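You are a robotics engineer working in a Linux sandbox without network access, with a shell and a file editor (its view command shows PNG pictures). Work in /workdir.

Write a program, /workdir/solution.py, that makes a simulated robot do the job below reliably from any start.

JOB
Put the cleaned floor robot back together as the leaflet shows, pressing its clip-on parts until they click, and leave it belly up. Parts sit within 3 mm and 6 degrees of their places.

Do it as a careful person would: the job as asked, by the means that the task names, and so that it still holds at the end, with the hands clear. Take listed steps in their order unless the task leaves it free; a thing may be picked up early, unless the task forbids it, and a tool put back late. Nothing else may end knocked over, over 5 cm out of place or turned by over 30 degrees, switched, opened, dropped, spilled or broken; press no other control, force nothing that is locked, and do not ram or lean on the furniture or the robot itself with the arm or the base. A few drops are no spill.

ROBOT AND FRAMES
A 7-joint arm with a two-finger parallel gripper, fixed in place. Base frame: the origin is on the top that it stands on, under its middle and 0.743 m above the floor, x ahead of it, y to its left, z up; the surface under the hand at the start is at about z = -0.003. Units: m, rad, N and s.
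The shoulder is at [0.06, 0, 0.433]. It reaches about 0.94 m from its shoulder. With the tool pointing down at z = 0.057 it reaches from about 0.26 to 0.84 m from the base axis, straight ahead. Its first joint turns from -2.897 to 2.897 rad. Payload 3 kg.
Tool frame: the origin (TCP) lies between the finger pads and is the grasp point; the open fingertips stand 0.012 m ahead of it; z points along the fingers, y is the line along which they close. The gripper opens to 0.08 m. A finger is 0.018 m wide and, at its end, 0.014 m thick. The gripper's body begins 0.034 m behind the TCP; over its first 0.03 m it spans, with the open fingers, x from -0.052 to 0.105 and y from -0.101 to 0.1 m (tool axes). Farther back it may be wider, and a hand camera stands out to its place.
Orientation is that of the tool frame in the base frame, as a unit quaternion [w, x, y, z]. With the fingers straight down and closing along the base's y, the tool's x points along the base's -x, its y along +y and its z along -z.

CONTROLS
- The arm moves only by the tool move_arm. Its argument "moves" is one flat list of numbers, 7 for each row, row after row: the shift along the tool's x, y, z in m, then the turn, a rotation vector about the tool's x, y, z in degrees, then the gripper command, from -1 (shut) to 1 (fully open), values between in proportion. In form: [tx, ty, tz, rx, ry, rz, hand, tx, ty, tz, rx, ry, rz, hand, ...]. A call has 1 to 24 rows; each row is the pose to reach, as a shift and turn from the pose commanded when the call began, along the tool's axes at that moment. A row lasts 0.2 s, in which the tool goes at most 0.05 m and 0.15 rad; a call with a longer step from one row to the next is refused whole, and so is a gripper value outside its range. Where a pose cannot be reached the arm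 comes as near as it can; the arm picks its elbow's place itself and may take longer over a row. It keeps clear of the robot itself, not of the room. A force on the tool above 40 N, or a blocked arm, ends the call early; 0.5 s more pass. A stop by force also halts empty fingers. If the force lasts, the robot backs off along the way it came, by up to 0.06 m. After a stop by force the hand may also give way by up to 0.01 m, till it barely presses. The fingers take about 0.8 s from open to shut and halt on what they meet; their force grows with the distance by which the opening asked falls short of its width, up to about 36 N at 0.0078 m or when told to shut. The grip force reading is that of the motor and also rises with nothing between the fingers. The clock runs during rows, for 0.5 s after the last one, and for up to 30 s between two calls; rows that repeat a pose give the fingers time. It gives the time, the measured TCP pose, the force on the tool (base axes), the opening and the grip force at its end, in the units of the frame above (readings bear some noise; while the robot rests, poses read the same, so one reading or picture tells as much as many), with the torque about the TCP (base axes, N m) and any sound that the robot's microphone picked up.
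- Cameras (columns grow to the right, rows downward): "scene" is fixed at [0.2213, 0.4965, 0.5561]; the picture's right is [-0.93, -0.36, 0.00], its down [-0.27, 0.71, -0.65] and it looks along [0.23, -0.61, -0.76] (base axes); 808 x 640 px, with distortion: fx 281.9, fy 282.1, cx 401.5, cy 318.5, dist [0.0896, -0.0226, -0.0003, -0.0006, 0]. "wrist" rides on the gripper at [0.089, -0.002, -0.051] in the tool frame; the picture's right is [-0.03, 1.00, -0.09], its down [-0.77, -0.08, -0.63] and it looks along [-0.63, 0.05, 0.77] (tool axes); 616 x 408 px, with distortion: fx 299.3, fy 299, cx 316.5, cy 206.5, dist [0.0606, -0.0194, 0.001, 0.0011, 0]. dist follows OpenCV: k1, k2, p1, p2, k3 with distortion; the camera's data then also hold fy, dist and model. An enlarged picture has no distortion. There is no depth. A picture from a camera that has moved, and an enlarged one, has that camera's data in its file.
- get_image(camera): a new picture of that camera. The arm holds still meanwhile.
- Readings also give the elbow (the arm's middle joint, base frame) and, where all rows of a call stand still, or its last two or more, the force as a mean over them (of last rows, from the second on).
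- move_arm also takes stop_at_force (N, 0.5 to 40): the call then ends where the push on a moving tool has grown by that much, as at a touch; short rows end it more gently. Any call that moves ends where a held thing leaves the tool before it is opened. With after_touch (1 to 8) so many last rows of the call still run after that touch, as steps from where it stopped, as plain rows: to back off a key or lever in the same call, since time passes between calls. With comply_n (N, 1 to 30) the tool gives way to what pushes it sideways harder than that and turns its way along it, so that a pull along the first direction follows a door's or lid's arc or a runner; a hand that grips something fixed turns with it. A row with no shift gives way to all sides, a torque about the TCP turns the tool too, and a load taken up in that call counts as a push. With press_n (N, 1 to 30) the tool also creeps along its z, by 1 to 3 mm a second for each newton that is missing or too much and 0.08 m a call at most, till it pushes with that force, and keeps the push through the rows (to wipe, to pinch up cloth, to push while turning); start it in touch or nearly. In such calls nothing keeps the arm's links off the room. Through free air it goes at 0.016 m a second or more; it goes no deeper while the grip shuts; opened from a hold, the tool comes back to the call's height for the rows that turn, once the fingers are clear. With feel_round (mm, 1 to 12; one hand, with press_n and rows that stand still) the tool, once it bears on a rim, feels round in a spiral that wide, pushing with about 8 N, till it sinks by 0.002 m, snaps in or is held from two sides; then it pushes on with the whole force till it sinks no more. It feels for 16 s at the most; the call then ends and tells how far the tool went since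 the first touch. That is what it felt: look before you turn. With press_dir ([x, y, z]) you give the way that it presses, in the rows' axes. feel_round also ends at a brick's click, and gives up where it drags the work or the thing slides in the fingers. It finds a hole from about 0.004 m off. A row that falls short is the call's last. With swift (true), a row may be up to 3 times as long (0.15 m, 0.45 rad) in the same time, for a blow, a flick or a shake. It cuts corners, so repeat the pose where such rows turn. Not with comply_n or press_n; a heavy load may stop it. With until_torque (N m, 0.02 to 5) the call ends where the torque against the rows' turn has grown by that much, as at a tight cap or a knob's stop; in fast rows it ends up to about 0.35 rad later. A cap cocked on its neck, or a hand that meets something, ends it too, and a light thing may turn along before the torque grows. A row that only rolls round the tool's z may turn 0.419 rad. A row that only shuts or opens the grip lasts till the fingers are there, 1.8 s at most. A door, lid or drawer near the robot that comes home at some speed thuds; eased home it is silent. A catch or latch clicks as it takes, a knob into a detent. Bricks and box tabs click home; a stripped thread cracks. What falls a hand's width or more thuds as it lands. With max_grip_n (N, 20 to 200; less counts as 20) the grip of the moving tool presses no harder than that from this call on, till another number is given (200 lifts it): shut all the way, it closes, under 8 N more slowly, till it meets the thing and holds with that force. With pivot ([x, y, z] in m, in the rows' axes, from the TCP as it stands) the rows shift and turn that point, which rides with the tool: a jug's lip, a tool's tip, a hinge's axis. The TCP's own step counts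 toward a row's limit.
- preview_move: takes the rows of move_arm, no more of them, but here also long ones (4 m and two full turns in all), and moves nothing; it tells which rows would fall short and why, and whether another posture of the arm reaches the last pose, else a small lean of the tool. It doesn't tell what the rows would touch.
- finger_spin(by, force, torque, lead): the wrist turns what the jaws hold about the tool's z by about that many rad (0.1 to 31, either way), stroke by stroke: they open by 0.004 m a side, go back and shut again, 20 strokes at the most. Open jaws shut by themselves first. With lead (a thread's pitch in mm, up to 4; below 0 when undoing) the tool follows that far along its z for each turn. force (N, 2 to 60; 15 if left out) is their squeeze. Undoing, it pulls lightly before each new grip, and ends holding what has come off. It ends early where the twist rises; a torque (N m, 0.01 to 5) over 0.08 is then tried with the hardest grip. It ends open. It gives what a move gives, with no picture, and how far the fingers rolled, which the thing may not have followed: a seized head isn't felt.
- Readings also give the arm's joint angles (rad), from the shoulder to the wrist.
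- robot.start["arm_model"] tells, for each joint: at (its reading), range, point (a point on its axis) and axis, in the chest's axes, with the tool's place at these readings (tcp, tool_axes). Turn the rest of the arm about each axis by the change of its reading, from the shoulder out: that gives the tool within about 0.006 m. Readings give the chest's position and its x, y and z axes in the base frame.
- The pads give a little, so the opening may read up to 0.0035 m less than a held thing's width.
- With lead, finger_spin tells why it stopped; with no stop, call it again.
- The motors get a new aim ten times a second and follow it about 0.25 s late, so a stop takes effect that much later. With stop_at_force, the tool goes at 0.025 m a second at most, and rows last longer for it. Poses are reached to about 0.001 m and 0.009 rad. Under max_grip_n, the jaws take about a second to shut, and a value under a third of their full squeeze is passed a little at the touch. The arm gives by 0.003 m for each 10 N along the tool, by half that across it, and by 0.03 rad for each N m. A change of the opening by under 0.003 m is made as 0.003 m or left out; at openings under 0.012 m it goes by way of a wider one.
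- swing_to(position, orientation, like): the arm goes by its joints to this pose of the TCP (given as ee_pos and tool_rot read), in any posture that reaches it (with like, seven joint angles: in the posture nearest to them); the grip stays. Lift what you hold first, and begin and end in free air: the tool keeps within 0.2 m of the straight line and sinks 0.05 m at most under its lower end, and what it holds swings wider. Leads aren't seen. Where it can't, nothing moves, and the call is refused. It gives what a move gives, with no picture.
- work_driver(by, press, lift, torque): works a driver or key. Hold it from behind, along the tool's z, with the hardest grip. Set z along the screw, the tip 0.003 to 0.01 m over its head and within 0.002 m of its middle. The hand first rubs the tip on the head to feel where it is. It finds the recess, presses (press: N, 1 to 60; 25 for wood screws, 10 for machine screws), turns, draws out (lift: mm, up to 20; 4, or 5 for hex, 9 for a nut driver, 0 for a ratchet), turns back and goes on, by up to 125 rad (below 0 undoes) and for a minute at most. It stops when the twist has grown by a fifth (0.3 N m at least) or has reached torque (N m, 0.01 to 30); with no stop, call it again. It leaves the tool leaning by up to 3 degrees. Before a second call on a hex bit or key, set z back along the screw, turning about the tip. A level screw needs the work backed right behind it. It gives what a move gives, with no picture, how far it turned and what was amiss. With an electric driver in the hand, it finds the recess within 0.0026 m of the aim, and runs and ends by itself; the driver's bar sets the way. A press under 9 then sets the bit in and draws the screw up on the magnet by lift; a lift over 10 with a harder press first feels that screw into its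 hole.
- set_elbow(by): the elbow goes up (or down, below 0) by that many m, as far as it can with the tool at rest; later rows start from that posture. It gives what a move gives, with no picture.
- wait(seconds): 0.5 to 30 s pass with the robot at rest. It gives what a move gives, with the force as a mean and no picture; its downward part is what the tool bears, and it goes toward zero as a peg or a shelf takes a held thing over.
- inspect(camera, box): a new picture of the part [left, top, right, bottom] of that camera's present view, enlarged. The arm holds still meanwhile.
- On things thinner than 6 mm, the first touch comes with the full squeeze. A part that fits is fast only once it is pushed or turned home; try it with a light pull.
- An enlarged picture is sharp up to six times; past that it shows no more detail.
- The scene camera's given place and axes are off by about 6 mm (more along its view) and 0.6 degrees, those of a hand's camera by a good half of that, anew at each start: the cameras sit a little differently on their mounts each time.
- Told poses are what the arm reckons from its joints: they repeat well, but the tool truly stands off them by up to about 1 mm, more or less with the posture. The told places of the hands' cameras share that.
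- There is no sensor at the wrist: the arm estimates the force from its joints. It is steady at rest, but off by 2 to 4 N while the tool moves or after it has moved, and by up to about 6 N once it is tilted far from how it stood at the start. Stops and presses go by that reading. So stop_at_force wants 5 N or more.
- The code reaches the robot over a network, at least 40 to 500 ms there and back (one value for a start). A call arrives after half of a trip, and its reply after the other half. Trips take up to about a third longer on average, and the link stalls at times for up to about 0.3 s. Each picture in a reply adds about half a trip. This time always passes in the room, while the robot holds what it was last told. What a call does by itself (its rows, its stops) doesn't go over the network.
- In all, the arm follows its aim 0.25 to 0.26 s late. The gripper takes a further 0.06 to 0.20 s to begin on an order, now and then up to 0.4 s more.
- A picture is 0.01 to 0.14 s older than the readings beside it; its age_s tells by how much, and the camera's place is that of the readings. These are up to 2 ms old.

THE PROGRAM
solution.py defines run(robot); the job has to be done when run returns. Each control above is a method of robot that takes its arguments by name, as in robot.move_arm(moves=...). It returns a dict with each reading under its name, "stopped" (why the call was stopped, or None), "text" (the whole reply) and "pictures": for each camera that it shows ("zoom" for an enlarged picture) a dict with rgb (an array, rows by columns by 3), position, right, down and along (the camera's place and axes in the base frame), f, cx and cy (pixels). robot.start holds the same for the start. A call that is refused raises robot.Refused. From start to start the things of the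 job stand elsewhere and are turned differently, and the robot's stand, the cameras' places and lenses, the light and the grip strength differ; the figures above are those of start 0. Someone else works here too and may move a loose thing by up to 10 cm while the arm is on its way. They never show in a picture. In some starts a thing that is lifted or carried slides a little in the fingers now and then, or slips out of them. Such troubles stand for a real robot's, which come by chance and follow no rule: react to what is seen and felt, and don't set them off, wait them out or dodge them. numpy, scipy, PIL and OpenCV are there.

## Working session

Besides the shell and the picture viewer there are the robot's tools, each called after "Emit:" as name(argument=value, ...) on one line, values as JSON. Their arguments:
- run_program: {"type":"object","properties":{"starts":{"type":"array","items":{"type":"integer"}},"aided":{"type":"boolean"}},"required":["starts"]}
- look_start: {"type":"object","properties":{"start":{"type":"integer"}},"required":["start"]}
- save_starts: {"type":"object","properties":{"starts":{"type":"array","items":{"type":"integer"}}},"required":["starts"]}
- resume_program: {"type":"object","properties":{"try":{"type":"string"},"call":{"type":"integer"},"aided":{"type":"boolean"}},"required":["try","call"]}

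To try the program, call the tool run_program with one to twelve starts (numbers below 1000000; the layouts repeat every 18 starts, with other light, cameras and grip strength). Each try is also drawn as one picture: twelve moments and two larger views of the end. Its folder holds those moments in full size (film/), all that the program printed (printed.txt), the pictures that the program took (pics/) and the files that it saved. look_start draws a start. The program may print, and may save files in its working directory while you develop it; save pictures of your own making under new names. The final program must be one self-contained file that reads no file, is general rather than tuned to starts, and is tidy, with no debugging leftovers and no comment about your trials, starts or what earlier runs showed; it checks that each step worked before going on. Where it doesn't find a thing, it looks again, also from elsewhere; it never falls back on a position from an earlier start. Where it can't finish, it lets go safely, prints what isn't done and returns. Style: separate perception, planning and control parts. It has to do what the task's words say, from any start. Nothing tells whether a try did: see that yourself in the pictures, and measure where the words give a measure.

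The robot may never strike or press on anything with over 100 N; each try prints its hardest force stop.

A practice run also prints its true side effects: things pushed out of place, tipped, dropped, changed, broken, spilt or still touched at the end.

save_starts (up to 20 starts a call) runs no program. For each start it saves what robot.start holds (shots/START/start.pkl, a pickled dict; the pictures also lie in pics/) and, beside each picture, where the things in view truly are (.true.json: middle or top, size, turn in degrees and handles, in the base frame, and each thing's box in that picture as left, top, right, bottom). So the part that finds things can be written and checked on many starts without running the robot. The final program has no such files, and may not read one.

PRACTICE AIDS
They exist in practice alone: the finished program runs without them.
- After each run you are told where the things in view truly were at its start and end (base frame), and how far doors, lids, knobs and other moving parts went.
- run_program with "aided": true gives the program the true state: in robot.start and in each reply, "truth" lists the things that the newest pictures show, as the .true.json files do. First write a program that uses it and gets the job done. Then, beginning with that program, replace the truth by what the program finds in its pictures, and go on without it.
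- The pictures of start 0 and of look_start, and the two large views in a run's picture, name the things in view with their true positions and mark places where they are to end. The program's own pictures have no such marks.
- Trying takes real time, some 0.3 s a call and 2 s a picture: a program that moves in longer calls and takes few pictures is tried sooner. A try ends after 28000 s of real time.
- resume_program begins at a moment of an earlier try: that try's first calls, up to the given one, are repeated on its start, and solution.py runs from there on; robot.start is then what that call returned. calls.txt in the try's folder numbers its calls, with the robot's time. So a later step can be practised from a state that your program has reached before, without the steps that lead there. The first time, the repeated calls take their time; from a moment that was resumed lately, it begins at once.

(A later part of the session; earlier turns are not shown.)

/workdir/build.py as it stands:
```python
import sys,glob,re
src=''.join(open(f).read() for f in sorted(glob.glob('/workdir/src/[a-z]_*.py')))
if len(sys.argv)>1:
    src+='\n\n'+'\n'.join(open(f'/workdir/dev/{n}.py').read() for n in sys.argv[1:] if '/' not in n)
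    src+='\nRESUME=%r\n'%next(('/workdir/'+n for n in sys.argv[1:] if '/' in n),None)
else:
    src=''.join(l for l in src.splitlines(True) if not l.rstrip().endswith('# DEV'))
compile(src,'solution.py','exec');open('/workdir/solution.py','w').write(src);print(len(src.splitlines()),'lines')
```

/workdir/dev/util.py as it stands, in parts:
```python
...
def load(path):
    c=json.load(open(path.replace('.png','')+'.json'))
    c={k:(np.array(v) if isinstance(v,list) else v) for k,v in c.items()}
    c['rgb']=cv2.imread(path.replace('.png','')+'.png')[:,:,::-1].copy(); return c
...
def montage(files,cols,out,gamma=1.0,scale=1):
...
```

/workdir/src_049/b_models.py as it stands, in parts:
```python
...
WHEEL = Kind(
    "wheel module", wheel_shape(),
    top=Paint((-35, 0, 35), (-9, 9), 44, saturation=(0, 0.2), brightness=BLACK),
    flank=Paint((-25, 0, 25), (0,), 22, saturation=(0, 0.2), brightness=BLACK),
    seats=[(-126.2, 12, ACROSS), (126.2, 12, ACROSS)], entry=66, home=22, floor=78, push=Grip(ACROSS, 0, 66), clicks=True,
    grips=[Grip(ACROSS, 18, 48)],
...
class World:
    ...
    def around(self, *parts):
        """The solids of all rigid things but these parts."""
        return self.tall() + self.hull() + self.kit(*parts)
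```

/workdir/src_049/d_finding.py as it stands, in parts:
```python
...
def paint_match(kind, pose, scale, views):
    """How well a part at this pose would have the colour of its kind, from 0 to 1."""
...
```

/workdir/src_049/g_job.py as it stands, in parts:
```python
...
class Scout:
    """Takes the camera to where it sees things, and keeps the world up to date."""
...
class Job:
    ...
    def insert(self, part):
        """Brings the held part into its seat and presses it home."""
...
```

```bash
cd /workdir && cat src/d_finding.py
```

```text
# ======================================================================================
# Perception: finding things
# ======================================================================================

UPRIGHT = np.eye(4)


class Chart:
    """Views redrawn on planes parallel to the x-y plane of `ground`, out to `half` either way."""

    def __init__(self, views, ground, half, cell=2 * MM, screens=()):
        self.views, self.ground, self.cell, self.screens = views, ground, cell, screens
        counts = [fft.next_fast_len(int(2 * reach / cell)) for reach in half]
        xs, ys = np.meshgrid(*((np.arange(count) - count / 2) * cell for count in counts))
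        self.points = transform(ground, np.stack([xs, ys, 0 * xs], -1))
        self._edges = {}

    def redraw(self, view, height=0.0):
        """A view's tones on the plane at a height, and where it shows that plane."""
        points = self.points + height * self.ground[:3, 2]
        pixels, depth = view.project(points)
        coarse = points[::3, ::3]
        shown = view.shows(coarse.reshape(-1, 3), self.screens).reshape(coarse.shape[:2])
        shown = cv2.resize(shown.astype(np.float32), depth.shape[::-1]) > 0.99
        return sample(view.tones(0.4 * self.cell * view.f / np.median(depth[::9, ::9])), pixels), shown

    def edges(self, height):
        """The spectrum of the edges at a height; each is a phasor of twice its direction."""
        level = round(height / (2 * self.cell))
        if level not in self._edges:
            total, seen = 0.0, 1e-6
            for view in self.views:
                tones, shown = self.redraw(view, 2 * self.cell * level)
                dx, dy = (cv2.Sobel(tones, -1, *order, scale=0.25) for order in ((1, 0), (0, 1)))
                xx, yy, xy = (cv2.transform(a * b, np.ones((1, 3)) / 3) for a, b in ((dx, dx), (dy, dy), (dx, dy)))
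                total, seen = total + (yy - xx - 2j * xy) * shown / (xx + yy + 0.025 ** 2), seen + shown
            self._edges[level] = fft.fft2(ndimage.gaussian_filter((total / seen).astype(np.complex64), 0.8))
        return self._edges[level]

    def outline(self, shape, scale, lie, side):
        """A lying shape's outline from above or below: the edges at its height, its points and phasors."""
        index, points, weight = shape.seen_from(10 * side * lie[2, :3])
        points, tangents = transform(lie, points * scale), shape.samples[index, 3:6] @ lie[:3, :3].T
        order = np.argsort(points[:, 2])
        height = points[order[np.searchsorted(np.cumsum(weight[order]), weight.sum() / 2)], 2]
        weight = weight * (np.abs(points[:, 2] - height) < 0.015 * scale + 0.03 * np.sin(tilt_of(lie)))
        eye = self.views[0].pose[2, 3] - self.ground[2, 3]
        spokes = points[:, :2] @ (1, 1j) * (eye - height) / (eye - points[:, 2]) / self.cell
        return self.edges(height), spokes, (tangents[:, :2] @ (1, 1j)) ** 2 * weight / weight.sum()

    def candidates(self, shape, scale, yaws, count, lie=UPRIGHT):
        """The likeliest poses of a shape that lies on the ground as at `lie`, turned within a range."""
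        outlines = [self.outline(shape, scale, lie, side) for side in ((1, -1) if shape.solids and lie is UPRIGHT else (1,))]
        turns = int((yaws[1] - yaws[0]) * np.abs(outlines[0][1]).max() / 2) + 1
        best, best_yaw = np.zeros((2, *self.points.shape[:2]), np.float32)
        for yaw in np.linspace(*yaws, turns, endpoint=False):
            spectrum = 0.0
            for (edges, spokes, phasors), share in zip(outlines, (1.0, 0.7)):
                turned, kernel = spokes * np.exp(1j * yaw), np.zeros_like(edges)
                cells = np.rint([turned.imag, turned.real]).astype(int) % np.reshape(best.shape, (2, 1))
                np.add.at(kernel, tuple(cells), share * phasors * np.exp(2j * yaw))
                spectrum = spectrum + edges * fft.fft2(kernel).conj()
            score = fft.ifft2(spectrum).real
            best_yaw[score > best] = yaw
            best = np.maximum(best, score)
        peaks = np.argwhere((best == cv2.dilate(best, np.ones((7, 7)))) & (best > 0.1))
        peaks = sorted(map(tuple, peaks), key=lambda cell: -best[cell])[:count]
        return [frame(self.points[cell], self.ground[:3, :3]) @ frame(yaw=best_yaw[cell]) @ lie for cell in peaks]


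def paint_match(kind, pose, scale, views):
    """How well a part at this pose would have the colour of its kind, from 0 to 1."""
    scores = []
    for view in views:
        paint = kind.top if unit(view.pose[:3, 3] - pose[:3, 3]) @ pose[:3, 2] > 0.3 else kind.flank
        spots = transform(pose, np.array(list(product(paint.xs, paint.ys, [paint.z]))) * MM * scale)
        shown = spots[view.shows(spots)]
        if 2 * len(shown) >= len(spots):
            pixels, depth = view.project(shown)
            tones, surroundings = (sample(view.tones(blur), pixels[None])[0] for blur in (1, 1.6 * MM * view.f / depth[0]))
            colour, grey = tones @ np.exp(2j * np.pi * np.arange(3) / 3), tones.mean(1)
            traits = np.c_[np.degrees(np.angle(colour)) % 360, np.abs(colour) / grey, grey / view.brightness,
                           np.abs(grey / surroundings.mean(1) - 1)]
            low, high = np.array([paint.hue, paint.saturation, paint.brightness, paint.contrast]).T
            miss = (traits - np.clip(traits, low, high)) / (10, 0.06, 0.1, 0.025)
            scores.append(np.exp(-0.5 * (miss ** 2).sum(1)).mean())
    return np.percentile(scores or [0.0], 75)


def merit(kind, fit, views):
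    """How sure it is that a fit shows a part of this kind."""
    return fit.support * (0.6 + 0.4 * paint_match(kind, fit.pose, fit.scale, views)) * min(1, fit.in_sight + 0.5)


@lru_cache(maxsize=None)
def lies_of(kind, scale):
    """Poses in which a part may have come to rest on the ground, a half right angle apart."""
    lies = [UPRIGHT]
    for x, y, z in product((-1, 0, 1), repeat=3):
        distinct = (x, y) >= (0, 0) if kind.period == np.pi else y == 0
        if distinct and (x or y or z < 0) and (kind is not ROLLER or (y == 0 and z > 0)):
            axes = rotation(swing(unit((x, y + 1e-6, z)), EZ))
            lies.append(frame(-scale * np.r_[(axes @ kind.shape.core)[:2], (kind.shape.extent @ axes[2]).min()], axes))
    return lies


def fit_loosely(kind, views, pose, scale, reaches, screens):
    """A fit in which a part may turn about its core every way that shows."""
    shows = (1, 1, 1, kind is not ROLLER, 1, kind is not CASTER)
    return fit_shape(kind.shape, views, pose, scale, np.multiply(TUMBLED, shows), reaches, screens,
                     pivot=pose @ frame(kind.shape.core * scale))


def sightings(kind, chart, scale, has_room, lies=(UPRIGHT,)):
    """Poses at which the chart may show a part of this kind, with merits, likely ones first."""
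    for lie in lies:
        yaws = (0, kind.period if abs(lie[2, 2]) > 0.99 else 2 * np.pi)
        poses = [pose for pose in chart.candidates(kind.shape, scale, yaws, 80, lie) if has_room(kind, pose)][:40]
        odds = [(0.1 + paint_match(kind, pose, scale, chart.views)) / (rank + 5) for rank, pose in enumerate(poses)]
        for k in np.argsort(odds)[::-1][:6 if lie is UPRIGHT else 3]:
            views = [view for view in chart.views if view.shows(transform(poses[k], kind.shape.samples[::20, :3])).any()]
            fit = fit_shape(kind.shape, views, poses[k], scale, FLAT, (9, 6, 4), chart.screens, pivot=poses[k] @ inverse(lie))
            if len(lies) > 1:
                fit = fit_loosely(kind, views, fit.pose, scale, (6, 4, 3, 2), chart.screens)
            else:
                fit = fit_shape(kind.shape, views, fit.pose, scale, RESTING, (3, 2), chart.screens)
            yield merit(kind, fit, views), fit.pose


def covered(spots, target, radius, views, screens):
    """Which spots a look at a target has dealt with: those next to it and those that its views show well."""
    def shown(points, *solids):
        return sum(view.shows(points, solids) for view in views) > 0

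    away = np.linalg.norm((spots - target)[:, :2], axis=1)
    clear = np.all([shown(spots + 0.03 * way) for way in (EX, EY, -EX, -EY)] + [shown(spots, *screens)], 0)
    return (away < 0.03) | (away < radius) & clear


def find_body(views, middle):
    """The best fit of the body to views from high above a point of the bench."""
    poses = Chart(views, frame(middle), (0.6, 0.6), 3 * MM, World.STAND).candidates(BODY, 0.96, (0, 2 * np.pi), 3)
    fits = [fit_shape(BODY, views, pose, 0.96, FLAT, (10, 7, 5, 3, 2), World.STAND, 0.03) for pose in poses]
    return max(fits, key=lambda fit: fit.support * fit.in_sight, default=Fit(np.eye(4), 1.0))


def print_contrast(poses, views):
    """For poses of the leaflet: how much darker its three black pictures would be than the rest of it."""
    spots = np.array([(x, y, 0) for x, y in (*BLACK_PICTURES, *product((-190, -40, 85, 190), (20, 100, 180)))])
    spots = np.vstack([transform(pose, spots @ LEAFLET_LEAN.T * MM) for pose in poses])
    total, seen = 1e-6, 2e-6
    for view in views:
        shown = view.shows(spots).reshape(len(poses), -1)
        tones = sample(view.tones(4), view.project(spots)[0].reshape(len(poses), -1, 2)).mean(2)
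        total, seen = total + tones * shown, seen + shown
    black, rest = np.hsplit(total / seen, [len(BLACK_PICTURES)])
    return 1 - black.max(1) / np.percentile(rest, 20, axis=1)


def find_leaflet(views, world):
    """How sure it is that the views show the leaflet, which stands behind the body, and its pose."""
    poses = [world.in_body(x, y, -MAT, yaw)
             for x, y, yaw in product(range(-300, 300, 20), range(140, 450, 15), np.arange(-0.5, 0.51, 0.1))]
    fits = [fit_shape(LEAFLET, views, poses[k], 1.0, FLAT, (25, 15, 8, 5, 3), world.STAND + world.hull(), 0.005)
            for k in np.argsort(print_contrast(poses, views))[-8:]]
    sureness = print_contrast([fit.pose for fit in fits], views) + [fit.support * fit.in_sight for fit in fits]
    return sureness.max(), fits[sureness.argmax()].pose


def find_heaps(chart):
    """Pillars that stand for the heaps of red and orange cloth on a chart."""
    seen, red = 0, 0
    for view in chart.views:
        tones, shown = chart.redraw(view, 0.04)
        seen, red = seen + shown, red + shown * (tones[..., 0] > 1.22 * tones[..., 1])
    mask = cv2.morphologyEx((2 * red > seen).astype(np.uint8), cv2.MORPH_CLOSE, np.ones((5, 5)))
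    mask = cv2.morphologyEx(mask, cv2.MORPH_OPEN, cv2.getStructuringElement(cv2.MORPH_ELLIPSE, (int(0.055 / chart.cell),) * 2))
    stride = int(0.04 / chart.cell)
    inward = cv2.distanceTransform(mask, cv2.DIST_L2, 3)[::stride, ::stride] * chart.cell
    return [Solid(frame(point), np.array([0.024, 0.024, min(0.04 + depth, 0.12)]), True)
            for point, depth in zip(chart.points[::stride, ::stride][inward > 0], inward[inward > 0])]


def is_bare(views, pose, half):
    """Whether the bench is plain in a rectangle. None if no view shows all of it."""
    chart = Chart(views, pose, half)
    for view in views:
        tones, shown = chart.redraw(view)
        if shown.all():
            return bool((cv2.morphologyEx(tones, cv2.MORPH_GRADIENT, np.ones((3, 3))).max(2) > 0.06).sum() < 4)
    return None


def fit_level(kind, views, pose, scale, screens):
    """The fit of a part that lies flat. It is slid along its length too, where repeating marks mislead."""
    first = fit_shape(kind.shape, views, pose, scale, LEVEL, (6, 3, 1.5, 0.8), screens)
    slid = sorted((first.pose @ frame(slide * MM * EX) for slide in range(-25, 26, 2) if abs(slide) > 2),
                  key=lambda guess: judge(kind.shape, views, guess, scale, screens, 4).support)
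    fits = [fit_shape(kind.shape, views, guess, scale, LEVEL, (2.5, 1.5, 0.8), screens) for guess in slid[-2:]]
    return max([first] + fits, key=lambda fit: fit.support - distance(fit.pose, first.pose))


def fit_resting(kind, views, pose, world, screens):
    """The fit of a part that lies about at a pose. Unless the views clearly show otherwise, it lies flat
    and, if it is not on the body, with its lowest point on the mat or on the table beside it."""
    scale, ground, on_body = world.scale, world.ground_under(pose), world.over_body(pose)

    def likelihood(fit):
        sunk = ground - transform(fit.pose, kind.shape.extent * scale)[:, 2].min()
        unsupported = 0 if on_body else max(0, min(sunk, abs(sunk - MAT * MM)) - 1.5 * MM)
        leaning = 0.025 if on_body or sunk > 0.5 * MAT * MM else 0.09
        return fit.support - leaning * (tilt_of(fit.pose) > 0.005) - 20 * unsupported

    if tilt_of(pose) > 0.5:
        return fit_loosely(kind, views, pose, scale, (3, 1.5, 0.8), screens)
    level = [fit_level(kind, views, frame((*pose[:2, 3], height), yaw=yaw_of(pose)), scale, screens)
             for height in (ground, pose[2, 3] if on_body else ground - MAT * MM)]
    free = [fit_shape(kind.shape, views, guess, scale, ROLLING if kind is ROLLER else FREE, (reach, 3, 1.5, 0.8), screens)
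            for guess, reach in [(pose, 6)] + [(fit.pose, 4) for fit in level]]
    return max(level + free, key=likelihood)


def fit_upright(kind, chart, pose, world):
    """The best fit of a part that lies the right way up, at or near a pose."""
    guesses = [pose] + chart.candidates(kind.shape, world.scale, (0, kind.period), 3)
    fits = [fit_resting(kind, chart.views, guess, world, chart.screens) for guess in guesses]
    return max(fits, key=lambda fit: merit(kind, fit, chart.views) - 2 * distance(fit.pose, pose))


def fit_tumbled(kind, chart, views, pose, scale, has_room):
    """The best fit of a part that may lie any way up near a pose, to a chart and views from all round.
    Where its outline leaves open which face is its top, the marks on its faces decide."""
    def worth(fit):
        return merit(kind, fit, views) * has_room(kind, fit.pose)

    sighted = sorted(sightings(kind, chart, scale, has_room, lies_of(kind, scale)), key=lambda sighting: -sighting[0])
    fits = []
    for guess, nearer in product([pose] + [guess for _, guess in sighted[:6]], (0, 0.015, -0.015)):
        guess = shifted(guess, nearer * unit(views[0].pose[:3, 3] - guess[:3, 3]))
        fits.append(fit_loosely(kind, views, guess, scale, (9, 6, 4, 2.5, 1.5), chart.screens))
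    best, core = max(fits, key=worth), frame(kind.shape.core * scale)
    if kind is ROLLER:
        return best
    fits = [fit_loosely(kind, views, best.pose @ core @ frame(axes=rotation(turn * np.pi / 2)) @ inverse(core), scale,
                        (5, 3, 1.5, 0.8), chart.screens) for turn in (0 * EX, EX, 2 * EX, -EX, 2 * EY)]
    return max(fits, key=lambda fit: fit.evidence * (0.3 + paint_match(kind, fit.pose, scale, views)) * has_room(kind, fit.pose))


def fit_held(kind, views, tool, held, scale, screens):
    """The fit of a part between the fingers, which may have slid or turned from the pose `held`."""
    def likelihood(fit):
        slide = distance(fit.pose @ inverse(held), tool) + 0.03 * angle_between(fit.pose, tool @ held)
        return fit.support - 3 * slide

    round_part = kind.period < np.pi
    firm, loose = ((*slack[:5], 0.2) if round_part else slack for slack in (IN_JAWS, SLID_IN_JAWS))
    best = fit_shape(kind.shape, views, tool @ held, scale, firm, (2, 1.2, 0.6), screens, pivot=tool)
    needed = likelihood(best) + 0.015
    small = [(x, z, 0, 0) for x, z in product((-5, 0, 5), (0, 4))] + [(0, 0, pitch, 0) for pitch in (0.12, -0.12)]
    small += [(x, 0, 0, 0) for x in (-14, -9, 9, 14) if kind is FILTER]
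    small += [(0, z, 0, spin) for z, spin in product((0, 4), (0.2, -0.2, 0.45, -0.45)) if round_part]
    large = list(product((0, -9, 9), (1, 8), (0, 0.2, -0.2, 0.45, -0.45), [0]))
    for rank, (x, z, pitch, spin) in enumerate(small + large):
        if rank >= len(small) and best.support > 0.85:
            break
        pivot = tool @ frame((x * MM, 0, z * MM), rotation((0, pitch, spin)))
        fit = fit_shape(kind.shape, views, pivot @ held, scale, loose, (5, 3, 1.5, 0.8), screens, pivot=pivot)
        if likelihood(fit) > needed:
            best, needed = fit, likelihood(fit)
    return best


def chevron_side(pose, scale, views):
    """Above zero if the chevrons on top of the roller point along its y, else below."""
    chart = Chart(views, pose, (0.064, 0.008), 0.5 * MM)
    slant = fft.ifft2(chart.edges(28 * MM * scale)).imag[2:-2]
    return -(slant * np.linspace(-1, 1, slant.shape[1])).mean()
```

```bash
cd /workdir && cat > dev/quit.py <<'E'
_examine = Scout.examine; _FAILS = []
def _ex(self, part):
    pose = part.pose; world = self.world; got = []
    look = self.look_at
    def spy(*a):
        v = look(*a); got.append(v); return v
    self.look_at = spy
    screens = world.around(part)
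    r = _examine(self, part); del self.look_at
    if r is None and part.kind is WHEEL:
        _FAILS.append(1)
        log("paint", [round(paint_match(part.kind, pose, world.scale, [v]), 2) for vs in got for v in vs])
        if len(_FAILS) >= 2: raise RuntimeError('quit')
    return r
Scout.examine = _ex
E
python3 build.py aid devlog quit; grep -n "WHEEL = " -B14 -A8 src/b_models.py | cut -c1-200; grep -n "class Paint" -A14 src/b_models.py; cat src/c_fitting.py
```

```text
2490 lines
332-    handles=[Handle(EY, 31, (-55, 0, 55), (0,), (16,))])
333-CLIP = Kind(
334-    "axle clip", clip_shape(),
335-    top=Paint((-8, 0, 8), (-2, 2), 18, YELLOW, (0.28, 2), (0.9, 3)), flank=Paint((-8, 0, 8), (0,), 9, YELLOW, (0.28, 2)),
336-    seats=[(-93.1, 12, ACROSS), (93.1, 12, ACROSS)], entry=66, home=60, floor=66, push=Grip(ALONG, 0, 18), clicks=True,
337-    grips=[Grip(ALONG, 30, 8), Grip(ACROSS, 17, 5, seats=False)],
338-    handles=[Handle(EX, 30, (0,), (-3, 3), (6, 12)), Handle(EY, 17, (-8, 0, 8), (0,), (6, 12))])
339-GUARD = Kind(
340-    "brush guard", guard_shape(),
341-    top=Paint((0,), (-9, 0, 9), 23, ORANGE, (0.3, 2)), flank=Paint((-60, -20, 20, 60), (-33.5, 33.5), 5),
342-    seats=[(0, 12, 0)], entry=66, home=63, floor=66, push=Grip(ACROSS, 0, 23), clicks=True,
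343-    grips=[Grip(ALONG, 14, 13.6), Grip(ACROSS, 32, 13.6), Grip(ALONG, 4.2, 2.5, ((77, 0), (-77, 0)), seats=False),
344-           Grip(ACROSS, 7, 2.5, tuple(product((-59, -24, 24, 59), (-33.5, 33.5))), seats=False)],
345-    handles=[Handle(EY, 74, (-65, 0, 65), (0,), (5,)), Handle(EZ, 10.5, (-60, 60), (-33.5, 33.5), (5.25,))])
346:WHEEL = Kind(
347-    "wheel module", wheel_shape(),
348-    top=Paint((-35, 0, 35), (-9, 9), 44, saturation=(0, 0.2), brightness=BLACK),
349-    flank=Paint((-25, 0, 25), (0,), 22, saturation=(0, 0.2), brightness=BLACK),
350-    seats=[(-126.2, 12, ACROSS), (126.2, 12, ACROSS)], entry=66, home=22, floor=78, push=Grip(ACROSS, 0, 66), clicks=True,
351-    grips=[Grip(ACROSS, 18, 48)],
352-    handles=[Handle(EY, 30.9, (-28, 0, 28), (0,), (10, 32)), Handle(EZ, 65.5, (0,), (-3, 3), (32.75,))])
353-DUST_BOX = Kind(
354-    "dust box", dust_box_shape(),
249:class Paint:
250-    """A part's colour at the spots of a small grid: ranges of hue, saturation and brightness, and of
251-    the contrast between a spot and its close surroundings."""
252-    xs: tuple
253-    ys: tuple
254-    z: float
255-    hue: tuple = (0, 360)
256-    saturation: tuple = (0, 0.12)
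257-    brightness: tuple = (0.65, 3)
258-    contrast: tuple = (0, 9)
259-
260-
261-@dataclass
262-class Grip:
263-    """Where the fingers go on a part: the direction in which they close, the width between them,
# ======================================================================================
# Perception: pictures and model fitting
# ======================================================================================

def told_pose(picture):
    """The camera's pose as the robot reports it."""
    u, _, vt = np.linalg.svd(np.c_[picture["right"], picture["down"], picture["along"]])
    return frame(picture["position"], u @ vt)


class View:
    """An undistorted picture. `mount` is the shared correction of the camera's told pose,
    `screens` are solids in the base frame that may hide things."""

    def __init__(self, picture, mount, screens=()):
        self.rgb = np.ascontiguousarray(picture["rgb"], np.uint8)
        self.f, self.centre = picture["f"], np.array([picture["cx"], picture["cy"]])
        self.told, self.mount, self.screens = told_pose(picture), mount, list(screens)
        self.brightness = np.median(self.tones(1)[::8, ::8])

    @property
    def pose(self):
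        return self.told @ self.mount

    def project(self, points):
        """Pixels and depths of points in the base frame."""
        local = transform(inverse(self.pose), points)
        depth = np.maximum(local[..., 2], 1e-6)
        return local[..., :2] / depth[..., None] * self.f + self.centre, depth

    def shows(self, points, screens=()):
        pixels, _ = self.project(points)
        inside = ((pixels > 3) & (pixels < np.array(self.rgb.shape[1::-1]) - 4)).all(1)
        for solid in (*self.screens, *screens):
            inside[inside] = ~solid.hides(points[inside], self.pose[:3, 3], MM)
        return inside

    def tones(self, blur):
        """Square-root tones, which even out the grain, smoothed by about `blur` pixels."""
        return self._smoothed(int(np.clip(np.round(2 * np.log2(max(blur, 0.5))), -1, 8)))

    @lru_cache(maxsize=48)
    def _smoothed(self, level):
        tones = cv2.LUT(self.rgb, np.sqrt(np.arange(8, 264, dtype=np.float32) / 263))
        return cv2.GaussianBlur(tones, (0, 0), 2 ** (level / 2))


def sample(image, pixels):
    flat = pixels.reshape(len(pixels), -1, 2).astype(np.float32)
    values = cv2.remap(image, flat, None, cv2.INTER_LINEAR, borderMode=cv2.BORDER_REPLICATE)
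    return values.reshape(pixels.shape[:-1] + image.shape[2:])


class EdgeMatch:
    """Picture edges found across the visible edges of a shape, within `reach` metres of them."""
    STEPS = 10

    def __init__(self, view, shape, pose, scale, reach, screens):
        eye = view.pose[:3, 3]
        index, local, weight = shape.seen_from(transform(inverse(pose), eye) / scale)
        points = transform(pose, local * scale)
        keep = view.shows(points, screens)
        self.view, self.index, self.points = view, index[keep], points[keep]
        self.facing = index
        self.weight = weight[keep]
        if keep.any():
            self._search(shape.samples[self.index], pose, reach)

    def _search(self, rows, pose, reach):
        view = self.view
        pixels, depth = view.project(self.points)
        self.pixel_size = depth / view.f
        along = view.project(self.points + 1e-4 * rows[:, 3:6] @ pose[:3, :3].T)[0] - pixels
        self.weight = self.weight * np.minimum(np.linalg.norm(along, axis=1) * self.pixel_size / 1e-4, 1)
        along = unit(along)
        normal = np.c_[-along[:, 1], along[:, 0]]
        self.in_camera = np.c_[normal, -(normal * (pixels - view.centre)).sum(1) / view.f]
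        self.direction = self.in_camera @ view.pose[:3, :3].T

        step = np.maximum(reach / self.STEPS / self.pixel_size, 0.6)
        ticks = np.arange(-self.STEPS - 2, self.STEPS + 3)
        grid = (ticks[:, None, None] * normal[:, None, None]
                + np.array([-3, -1.5, 0, 1.5, 3])[:, None] * along[:, None, None])
        profile = sample(view.tones(0.8 * np.median(step)),
                         pixels[:, None, None] + grid * step[:, None, None, None]).mean(2)
        change = profile[:, 2:] - profile[:, :-2]
        slope = np.sqrt((change ** 2).mean(2))
        before, middle, after = slope[:, :-2], slope[:, 1:-1], slope[:, 2:]
        peak = (middle >= before) & (middle > after) & (change[:, 1:-1].sum(2) * rows[:, 14:15] <= 0)
        fine = 0.5 * (after - before) / np.maximum(2 * middle - before - after, 1e-9)
        self.offset = (ticks[2:-2] + np.clip(fine, -0.5, 0.5)) * (step * self.pixel_size)[:, None]
        self.strength = (peak * middle ** 2 / (middle ** 2 + 0.015 ** 2)
                         * np.sqrt(middle / (middle.max(1, keepdims=True) + 1e-9)))

    def pull(self, moved, spread):
        """Per sample that has moved by `moved`: how far off its edge is and how sure that is."""
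        spread = np.hypot(spread, 0.5 * self.pixel_size)
        gap = self.offset - np.reshape(moved, (-1, 1))
        vote = self.strength * np.exp(-0.5 * (gap / spread[:, None]) ** 2)
        total = vote.sum(1)
        return (vote * gap).sum(1) / (total + 1e-9), total / (total + 0.15), spread


@dataclass
class Fit:
    """A fitted pose; `support` is the share of the visible edges that the pictures bear out,
    `evidence` their length beyond what chance would give."""
    pose: np.ndarray
    scale: float
    support: float = 0.0
    in_sight: float = 0.0
    evidence: float = 0.0
    matches: list = field(default_factory=list)


FLAT = (0.02, 0.02, 0.002, 0.003, 0.003, 0.3)
LEVEL = (0.02, 0.02, 0.0004, 0.002, 0.002, 0.3)
RESTING = (0.02, 0.02, 0.001, 0.05, 0.05, 0.3)
FREE = (0.02, 0.02, 0.01, 0.15, 0.15, 0.3)
ROLLING = (0.02, 0.02, 0.01, 0.0, 0.15, 0.3)
TUMBLED = (0.02, 0.02, 0.02, 0.3, 0.3, 0.3)
IN_JAWS = (0.002, 0.0005, 0.0015, 0.01, 0.05, 0.015)
SLID_IN_JAWS = (0.006, 0.0005, 0.004, 0.01, 0.2, 0.015)
UNMOVED = (0.001, 0.001, 0.0007, 0.003, 0.003, 0.005)
MOUNT_SLACK = (0.004, 0.004, 0.004, 0.008, 0.008, 0.008)
STATION_SLACK = 0.25 * MM


def fit_shape(shape, views, pose, scale, slack=FREE, reaches=(6, 4, 2.5, 1.5, 0.8), screens=(),
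              scale_slack=0.0, calibrate=False, pivot=None):
    """Moves a shape's pose till its edges lie on those in the views.

    `slack` is how far the pose may be off along and about the axes of `pivot`, a frame that rides
    with the shape (its own by default); `reaches` are the search widths in mm.
    With `calibrate` the camera mount shared by the views is corrected too.
    Each place from which pictures were taken may be off a little, as the arm's poses are.
    """
    places = [tuple(np.round(view.told[:3, 3] / 0.005)) for view in views]
    stations = list(dict.fromkeys(places))
    prior = np.r_[slack, scale_slack, np.array(MOUNT_SLACK) * calibrate,
                  [STATION_SLACK * (len(stations) > 1)] * (3 * len(stations))]
    total = np.zeros(len(prior))
    pivot = pose if pivot is None else pivot
    on_pivot = inverse(pivot) @ pose
    for reach in reaches:
        matches, jacobians = [], []
        for view, place in zip(views, places):
            match = EdgeMatch(view, shape, pose, scale, reach * MM, screens)
            if len(match.index):
                matches.append(match)
                jacobians.append(edge_jacobian(match, pivot, scale, stations.index(place), len(prior)) * prior)
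        if not matches:
            return Fit(pose, scale)
        step = np.zeros(len(prior))
        for spread in reach * MM * np.array([0.5, 0.5, 0.4, 0.33, 0.27, 0.22, 0.22]):
            normal, force = np.eye(len(prior)), -(total + step)
            for match, jacobian in zip(matches, jacobians):
                gap, sure, noise = match.pull(jacobian @ step, spread)
                weighted = jacobian.T * (match.weight * sure / noise ** 2 / 8)
                normal, force = normal + weighted @ jacobian, force + weighted @ gap
            step += np.linalg.solve(normal, force)
        total += step
        step = step * prior
        pivot = pivot @ frame(step[:3], rotation(step[3:6]))
        pose = pivot @ on_pivot
        scale += step[6]
        if calibrate:
            views[0].mount[:] = views[0].mount @ frame(step[7:10], rotation(step[10:13]))
    return judge(shape, views, pose, scale, screens, max(reaches[-1], 1.5))


def edge_jacobian(match, pivot, scale, station, size):
    """How the samples move across their edges with pose, scale, camera mount and station."""
    lever, across = transform(inverse(pivot), match.points), match.direction @ pivot[:3, :3]
    in_camera = transform(inverse(match.view.pose), match.points)
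    jacobian = np.zeros((len(lever), size))
    jacobian[:, :13] = np.c_[across, np.cross(lever, across), (lever * across).sum(1) / scale,
                             -match.in_camera, -np.cross(in_camera, match.in_camera)]
    jacobian[:, 13 + 3 * station:16 + 3 * station] = match.direction
    return jacobian


def judge(shape, views, pose, scale, screens=(), reach=1.5):
    """How well the views bear out a shape at a pose."""
    matches = [EdgeMatch(view, shape, pose, scale, reach * MM, screens) for view in views]
    matches = [match for match in matches if len(match.index)]
    if not matches:
        return Fit(pose, scale)
    found = sum((match.pull(0.0, 0.2 * reach * MM)[1] * match.weight).sum() for match in matches)
    total = sum(match.weight.sum() for match in matches)
    shown = np.concatenate([match.index for match in matches])
    in_sight = max(np.isin(match.facing, shown).mean() for match in matches)
    return Fit(pose, scale, 1.15 * found / total, in_sight, 1.15 * found - 0.4 * total, matches)
```

Emit:
run_program(starts=[223], aided=true)

```text
start 223: the program ran to its end; ended at 926 s after 548 calls; force stops 0; side effects: none; picture: runs/052_start223/film.png
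truly, at the start (base frame, m): floor robot body middle [0.403, 0.101, 0.037], turned -96.0 degrees; battery pack middle [0.22, -0.105, 0.018], turned -126.0 degrees; brush roller middle [0.538, 0.516, 0.015], turned -81.0 degrees; dust box middle [0.335, 0.496, 0.022], turned -157.0 degrees; mesh screen middle [0.422, -0.119, 0.009], turned 51.0 degrees; pleated filter middle [0.363, -0.259, 0.008], turned -12.0 degrees; battery cover middle [0.189, -0.284, 0.007], turned 19.0 degrees; brush guard middle [0.639, 0.437, 0.011], turned 118.0 degrees; axle clip middle [0.337, 0.557, 0.009], turned 35.0 degrees; wheel module middle [0.44, 0.296, 0.032], turned -112.0 degrees; side brush middle [0.316, 0.362, 0.008], turned -172.0 degrees; axle clip middle [0.466, 0.593, 0.001], turned 1.0 degrees; wheel module middle [0.341, -0.097, 0.032], turned 87.0 degrees; side brush middle [0.314, -0.184, 0.008], turned -49.0 degrees; ball caster middle [0.436, 0.36, 0.016], turned 44.0 degrees; mop plate middle [0.468, -0.267, 0.008], turned -83.0 degrees
truly, at the end (base frame, m): floor robot body middle [0.404, 0.101, 0.037], turned -96.0 degrees; brush roller middle [0.415, 0.101, 0.054], turned -96.0 degrees; dust box middle [0.482, 0.093, 0.051], turned -96.0 degrees; pleated filter middle [0.482, 0.093, 0.076], turned 84.0 degrees; battery cover middle [0.337, 0.108, 0.068], turned -96.0 degrees; brush guard middle [0.415, 0.1, 0.072], turned 84.0 degrees; axle clip middle [0.424, 0.188, 0.067], turned 84.0 degrees; wheel module middle [0.428, 0.22, 0.053], turned -96.0 degrees; side brush middle [0.306, 0.221, 0.073], turned 144.0 degrees; axle clip middle [0.406, 0.011, 0.067], turned 84.0 degrees; wheel module middle [0.402, -0.02, 0.053], turned 84.0 degrees; side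 brush middle [0.285, 0.015, 0.073], turned 144.0 degrees; ball caster middle [0.282, 0.114, 0.068], turned 174.0 degrees; mop plate middle [0.526, 0.088, 0.071], turned 84.0 degrees; service mat middle [0.392, 0.109, -0.001], turned -103.0 degrees; leaflet middle [0.72, 0.118, 0.125], turned -103.0 degrees
wheel module: the jaws did not shut on it
All parts are home.
```

```bash
cd /workdir; python3 build.py; grep -n "calibrated\|deck rise\|wheel\|surveyed" runs/052_start223/log.txt | cut -c1-200; sed -n '/grasp wheel/,/SEATED wheel/p' runs/052_start223/log.txt | cut -c1-170 | head -50
```

```text
2359 lines
4:38 29: calibrated 0.843 0.955 <1.0 1.3 2.9|0.2 0.2 0.1> <403.2 101.8 -1.1|0.1 0.1 -96.3> 20 
8:44 44: deck rise 0.94 <-84.0 87.8 75.0|127.3 127.3 -0.0> [0.349 0.503 0.023 2.43 -0.03 0.209 -2.63] 
11:50 50: spotted wheel module 0.981 {-1.6 0.7 -3.2|-0 t1} 
18:56 67: spotted wheel module 0.958 {-1.2 -1.2 -2.7|-0 t0} 
27:86 116: surveyed 15 24 
148:274 459: examined wheel module 0.899 0.984 1 {0.1 0.5 -1.1|-0 t0}  #35
149:274 459: grasp wheel module 0.0315 0 True 0.0172 0.033 
159:294 492:   ~ moved wheel module [-1 0 -3] 0 t1 
162:296 496:   ~ moved wheel module [1 0 -3] 0 t1 
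167:300 502:   ~ moved wheel module [0 0 -6] 0 t1 
169:301 504:   ~ moved wheel module [0 0 -3] 0 t1 
171:302 506:   ~ moved wheel module [-1 0 -3] 0 t1 
173:303 507:   ~ moved wheel module [1 0 -3] 0 t1 
176:305 509: pushed wheel module 0.714 [0.6 1.3 1.4] 
177:305 509: SEATED wheel module 1 {-0.2 -0.2 -1.0|-0 t0} 
179:308 514: examined wheel module 0.835 0.982 1 {0.1 0.0 -0.9|-0 t0}  #40
180:308 514: grasp wheel module 0.141 0 True 0.0172 0.033 
184:314 529: TROUBLE wheel module the jaws did not shut on it 
188:324 543: examined wheel module 0.841 0.978 1 {0.0 0.4 -0.9|-0 t0}  #43
189:324 543: grasp wheel module 0.409 0 True 0.0172 0.049 
191:330 556:   ~ moved wheel module [-1 -9 0] 0 t1 
203:348 582:   ~ moved wheel module [0 0 -5] 0 t1 
206:350 585:   ~ moved wheel module [0 0 -4] 0 t1 
211:354 590: pushed wheel module 0.756 [2 2.4 0.7] 
212:354 590: SEATED wheel module 1 {-0.1 0.4 -0.7|-0 t0} 
350:543 926: review wheel module 0.909 0.726 {0.1 0.9 -0.4|-0 t0} 
356:543 926: review wheel module 0.922 0.726 {0.0 -1.3 -0.7|-0 t0} 
274 459: grasp wheel module 0.0315 0 True 0.0172 0.033 
276 465: confirm 0.96 0.961 1 {0.1 0.3 -1.1|-0 t0}  #36
280 473: gripped 0.017 0.0172 [2.3 1.5 1.5] 
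282 475: in hand 0.966 0.645 <-0.6 -0.2 0.9|0.3 0.2 -0.1> {0.4 -0.1 -1.9|-0 t0}  #37
286 478: in hand 0.96 0.65 <0.0 0.0 -0.1|0.1 -0.0 0.1> {0.2 -0.4 -1.4|-1 t0}  #38
286 478: body 0.997 0.0676 <-0.4 -0.4 -0.4|-0.0 0.0 0.0> 2  #39
288 483:   at 60.54 for 61 [0.9 0.4 -2.9] 
289 485:   > stopped in row 8: touch 
289 485: release at 45.98 0 
290 486: opened 0.0001 
294 492:   ~ moved wheel module [-1 0 -3] 0 t1 
294 492:   > stopped in row 11: touch 
295 494:   bears [0.8 1.9 3] [-0.5 -0.6 0.7] 
296 496:   ~ moved wheel module [1 0 -3] 0 t1 
296 496:   bears [0.5 1.1 4.1] [-0.28 -0.32 1.1] 
297 497:   bears [0.1 1.4 7.9] [0.2 -0.08 3.5] 
298 499:   bears [-0.5 0.2 14.4] [0.26 0.7 5.5] 
299 501:   bears [2.6 1.2 18.2] [1.14 0.72 7.7] 
300 502:   ~ moved wheel module [0 0 -6] 0 t1 
300 502:   bears [0.7 3.3 13] [-0.3 0.44 4.7] 
301 504:   ~ moved wheel module [0 0 -3] 0 t1 
301 504:   bears [1.4 0.4 12.4] [0.04 0.24 4.6] 
302 506:   ~ moved wheel module [-1 0 -3] 0 t1 
302 506:   bears [3.3 1.9 13.1] [-0.46 0.42 4.8] 
303 507:   ~ moved wheel module [1 0 -3] 0 t1 
303 507:   > heard: snap 
303 507:   bears [0.8 1.1 13.6] [-0.14 0.6 4.9] 
305 509: pushed wheel module 0.714 [0.6 1.3 1.4] 
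305 509: SEATED wheel module 1 {-0.2 -0.2 -1.0|-0 t0} 
308 514: grasp wheel module 0.141 0 True 0.0172 0.033 
309 521:   posture [-0.412 0.504 0.216 2.47 2.6 -0.206 0.369] [-0.428 0.501 0.264 2.5 2.46 -0.206 0.534] 
310 521: confirm 0.787 0.673 1 {-2.1 -0.2 -8.1|-0 t0}  #41
314 529: gripped 0.029 0.0172 [-0.5 0.9 1.5] 
314 529: TROUBLE wheel module the jaws did not shut on it 
315 531: opened 0.0001 
322 540: relocated 0.88 <-1.3 0.2 0.4|-0.0 0.2 0.1>  #42
322 540: ---- checkpoint 
324 543: examined wheel module 0.841 0.978 1 {0.0 0.4 -0.9|-0 t0}  #43
324 543: grasp wheel module 0.409 0 True 0.0172 0.049 
326 549: confirm 0.966 0.969 1 {-0.1 0.5 -1.1|-0 t0}  #44
330 556:   ~ moved wheel module [-1 -9 0] 0 t1 
330 556: gripped 0.017 0.0172 [0.4 1.6 1.9] 
332 558: in hand 0.956 0.645 <-0.3 -0.2 0.3|0.8 0.1 -0.2> {-0.3 0.8 -1.7|-0 t1}  #45
337 562: in hand 0.965 0.64 <0.1 0.0 -0.2|0.1 -0.0 0.1> {-1.0 0.3 -1.6|-1 t0}  #46
337 562: body 0.994 0.0841 <1.8 0.8 0.3|0.0 -0.0 -0.1> 2  #47
339 567:   at 61.38 for 61 [-0.5 2.6 -0.3] 
340 570:   > stopped in row 10: touch 
340 570: release at 37.61 0 
341 571: opened 0.0001 
345 577:   > stopped in row 9: touch 
```

```bash
cd /workdir && python3 - <<'E'
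L=[l.split() for l in open('runs/051_start223/calls.txt')]
s=''
for l in L:
    if not l[0].isdigit(): continue
    n=int(l[0])
    if n%50==0: s+='\n%d@%s '%(n,l[1])
    s+={'inspect':'i','swing_to':'S','move_arm':'m'}.get(l[3],'?')
print(s)
E
ls runs/051_start223/pics | sort -n | head -3; cat runs/051_start223/pics/997_zoom.json | head -c 700; sed -n 1,40p dev/util.py; grep -n "def has_room" -B2 -A32 src/e_planning.py
```

```text
mSiiiiSiiiiSiSiiSiSiiiiSiiiiSiiiiSiiiiSmmmmmSmiii
50@48.4 iSSiiiiSSiiiiSiiiiSSiiiiSSiiiiSiiiiSiSSSSiSSSSimmm
100@135.4 miSSSSSSSSiiiimmmmmSmmmmmmSSmmmmmSSmiSimmmmmiSSSSi
150@223.7 iiimmmmmmSmiSiimmmmmiiSSSiimmmmSmmmmSmiSiSimmmmmiS
200@299.9 SSmmmmSmiSimmmmmiSSimmmmmmmmmSSmiSimmmmmiSSSimmmmm
250@387.2 mSSSmiSimmmmmiiSSSiiiimmmmmmmSmiSimmmmmmmSmiSiiSSi
300@471.8 iiiSiiiiSiiiiSiiiiSiSiSiSiSiSiSiSiSiSiSSiiiiSiiiiS
350@641.2 iiiiSiiiiSSiiiiSSiiiiSSiSiSiSiSiSiSiSiSiSiSiSiSiSi
400@774.8 SiSiSiSiSiSiSiiiiSiiiiSSiiiiSSiiiiSSiiiiSSiiiiSSii
450@945.1 iiSiiiiSSiiiiSSSiiiiSiiiiSSiiiiSSiiiiSSiiiiSSiiiiS
500@1107.4 SiiiiSSiiiiSSiiiiSSSiiiiSSSSiiiiSSiiiiSSiSiSSiSiSi
550@1267.2 SiSiSiSiSiSiSiSiSiSiSiSiSiSiSiSiSimmmmmiSSSSmmmmSS
600@1410.3 miiiiSiSiSiSiSiSiSiSSiSiSiSiSSiSiSiSiSiSiSSiSSiSiS
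650@1593.8 iiiiSiiiiSiiiiSiiiiSSiiiiSSiiiiSiiiiSiiiiSSiSiSiSi
700@1790.4 SiSiSiSSiSiSiSiSiSiSiSiSSiiiiSSiiiiSSiiiiSiiiiSSSi
750@1957.7 iiiSSSiiiiSiiiiSSiiiiSSiiiiSSiiiiSiiiiSSSiiiiSSiii
800@2098.3 iSiiiiSiiiiSiiiiSiiiiSiiiiSiiiiSiiiiSSiiiiSiiiiSiS
850@2297.3 iSiSiSiSiSiSSiSiSiSiSiSiSiSiSSiSiSSiSiSiSiSimmmmmi
900@2447.4 SSSmmmmSSSmiSiSiSiSiSSiiiiSiSiSiSSiSiSiSiSiSiSiSSi
950@2601.9 SiSiSiSiSiiiiSiiiiSiiiiSiiiiSiSiSiSiSiSiSiSiSiSiSi
1000@2795.5 SiSiSiSiSiiiiSSiiiiSiiiiSiiiiSiiiiSiiiiSiSiSiSiSiS
1050@2984.5 SiSiSiSiSiSimmmmmiSiimmmmmSmmmmmmmmmmSmiSiSiSiSiSi
1100@3105.9 iiiSiiiiSiiiiSiiiiSiSiSiSiSiSiSiSiSiSiSiSiSiSiSiSS
1150@3324.3 iiiiSiiiiSiiiiSiiiiSSiiiiSSiiiiSSiSiSiSiSiSiSiSiSi
1200@3494.0 SiSiiiiSiiiiSiiiiSiiiiSiSiSiSiSiSiSiSiSiSiSSiiiiSi
1250@3706.8 iiiSiiiiSiiiiSiSiSiSiSiSiSiSiSiSim
000_scene.json
000_scene.png
000_wrist.json
{"position": [0.2195, -0.2627, 0.4147], "right": [0.5756, -0.8177, -0.0026], "down": [-0.8121, -0.572, 0.115], "along": [-0.0956, -0.064, -0.9933], "f": 584.9, "cx": 91.3, "cy": 101.3, "age_s": 0.037}import numpy as np, cv2, json, pickle
def load(path):
    c=json.load(open(path.replace('.png','')+'.json'))
    c={k:(np.array(v) if isinstance(v,list) else v) for k,v in c.items()}
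    c['rgb']=cv2.imread(path.replace('.png','')+'.png')[:,:,::-1].copy(); return c
def ray(c,uv):
    uv=np.array(uv,float).reshape(-1,1,2)
    K=np.array([[c['f'],0,c['cx']],[0,c.get('fy',c['f']),c['cy']],[0,0,1]])
    n=cv2.undistortPoints(uv,K,np.array(c.get('dist',np.zeros(5)),float)).reshape(-1,2)
    return n[:,:1]*c['right']+n[:,1:]*c['down']+c['along']
def onz(c,uv,z):
    d=ray(c,uv); return c['position']+d*((z-c['position'][2])/d[:,2:])
def proj(c,P):
    P=np.array(P,float).reshape(-1,3)-c['position']
    q=np.c_[P@c['right'],P@c['down'],P@c['along']]
    K=np.array([[c['f'],0,c['cx']],[0,c.get('fy',c['f']),c['cy']],[0,0,1]])
    return cv2.projectPoints(q,np.zeros(3),np.zeros(3),K,np.array(c.get('dist',np.zeros(5)),float))[0].reshape(-1,2)
def tri(obs):
    A=np.zeros((3,3));b=np.zeros(3)
    for c,uv in obs:
        d=ray(c,uv)[0];d/=np.linalg.norm(d);M=np.eye(3)-np.outer(d,d);A+=M;b+=M@c['position']
    return np.linalg.solve(A,b)
def montage(files,cols,out,gamma=1.0,scale=1):
    ims=[cv2.imread(f) if isinstance(f,str) else f for f in files]
    h=max(i.shape[0] for i in ims);w=max(i.shape[1] for i in ims)
    M=np.zeros((h*((len(ims)+cols-1)//cols),w*cols,3),np.uint8)
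    for k,i in enumerate(ims):
        M[k//cols*h:k//cols*h+i.shape[0],k%cols*w:k%cols*w+i.shape[1]]=i
    M=(255*(M/255.)**gamma).astype(np.uint8)
    if scale!=1: M=cv2.resize(M,None,fx=scale,fy=scale,interpolation=cv2.INTER_AREA if scale<1 else cv2.INTER_CUBIC)
    cv2.imwrite(out,M)
def ortho(cs,origin,ex,ey,w,h,res):
    "image with x right, y up, centred at origin"
    X,Y=np.meshgrid((np.arange(int(w/res))+.5)*res-w/2,h/2-(np.arange(int(h/res))+.5)*res)
    P=np.array(origin)+X[...,None]*np.array(ex)+Y[...,None]*np.array(ey)
    out=np.zeros(X.shape+(3,),np.uint8)
    for c in cs:
        Q=P-c['position'];z=Q@c['along'];u=(Q@c['right']/z*c['f']+c['cx']).astype('f4');v=(Q@c['down']/z*c['f']+c['cy']).astype('f4')
        m=(u>0)&(v>0)&(u<c['rgb'].shape[1]-1)&(v<c['rgb'].shape[0]-1)
        out[m]=cv2.remap(c['rgb'],u,v,cv2.INTER_CUBIC)[m]
```

```bash
cd /workdir && sed -n 272,302p runs/051_start223/calls.txt | tr '\n' ';'; ls runs/051_start223/pics | grep png | sort -n | awk -F_ '$1>=270 && $1<=345' | tr '\n' ' '; python3 - <<'E'
import sys; sys.path.insert(0,'dev')
from util import *
import glob,os
fs=[f'runs/051_start223/pics/{n:03d}_zoom.png' for n in range(280,299)]; fs=[f for f in fs if os.path.exists(f)]
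for f in fs: c=load(f); print(f[-12:],c['position'],c['along'],c['f'],c['rgb'].shape)
montage(fs,3,'v.png',.7,.65)
E
sed -n '/^class World/,/^class Kinematics/p' src/e_planning.py | head -150
```

```text
272 429.3 s move_arm;273 431.1 s move_arm;274 432.8 s move_arm;275 434.4 s move_arm;276 436.2 s move_arm;277 437.5 s move_arm;278 438.7 s move_arm;279 440.5 s swing_to;280 442.2 s move_arm;281 442.3 s inspect;282 447.9 s swing_to;283 448.1 s inspect;284 451.0 s move_arm;285 451.8 s move_arm;286 454.2 s move_arm;287 455.6 s move_arm;288 456.9 s move_arm;289 458.2 s move_arm;290 459.4 s move_arm;291 461.7 s swing_to;292 463.3 s move_arm;293 463.4 s inspect;294 465.6 s swing_to;295 465.8 s inspect;296 465.9 s inspect;297 468.4 s swing_to;298 471.4 s swing_to;299 471.6 s inspect;300 471.8 s inspect;301 471.9 s inspect;302 472.1 s inspect;270_zoom.png 272_zoom.png 279_zoom.png 283_zoom.png 295_zoom.png 297_zoom.png 304_zoom.png 305_zoom.png 309_zoom.png 310_zoom.png 311_zoom.png 312_zoom.png 323_zoom.png 325_zoom.png 336_zoom.png 338_zoom.png 339_zoom.png 342_zoom.png 343_zoom.png 344_zoom.png 345_zoom.png 283_zoom.png [ 0.3991 -0.0791  0.1593] [ 0.024   0.536  -0.8439] 503.6 (411, 616, 3)
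295_zoom.png [0.5956 0.4051 0.2185] [ 0.2885  0.2184 -0.9322] 656.3 (411, 616, 3)
297_zoom.png [0.5605 0.392  0.1206] [ 0.4532  0.275  -0.848 ] 462.5 (411, 616, 3)
```

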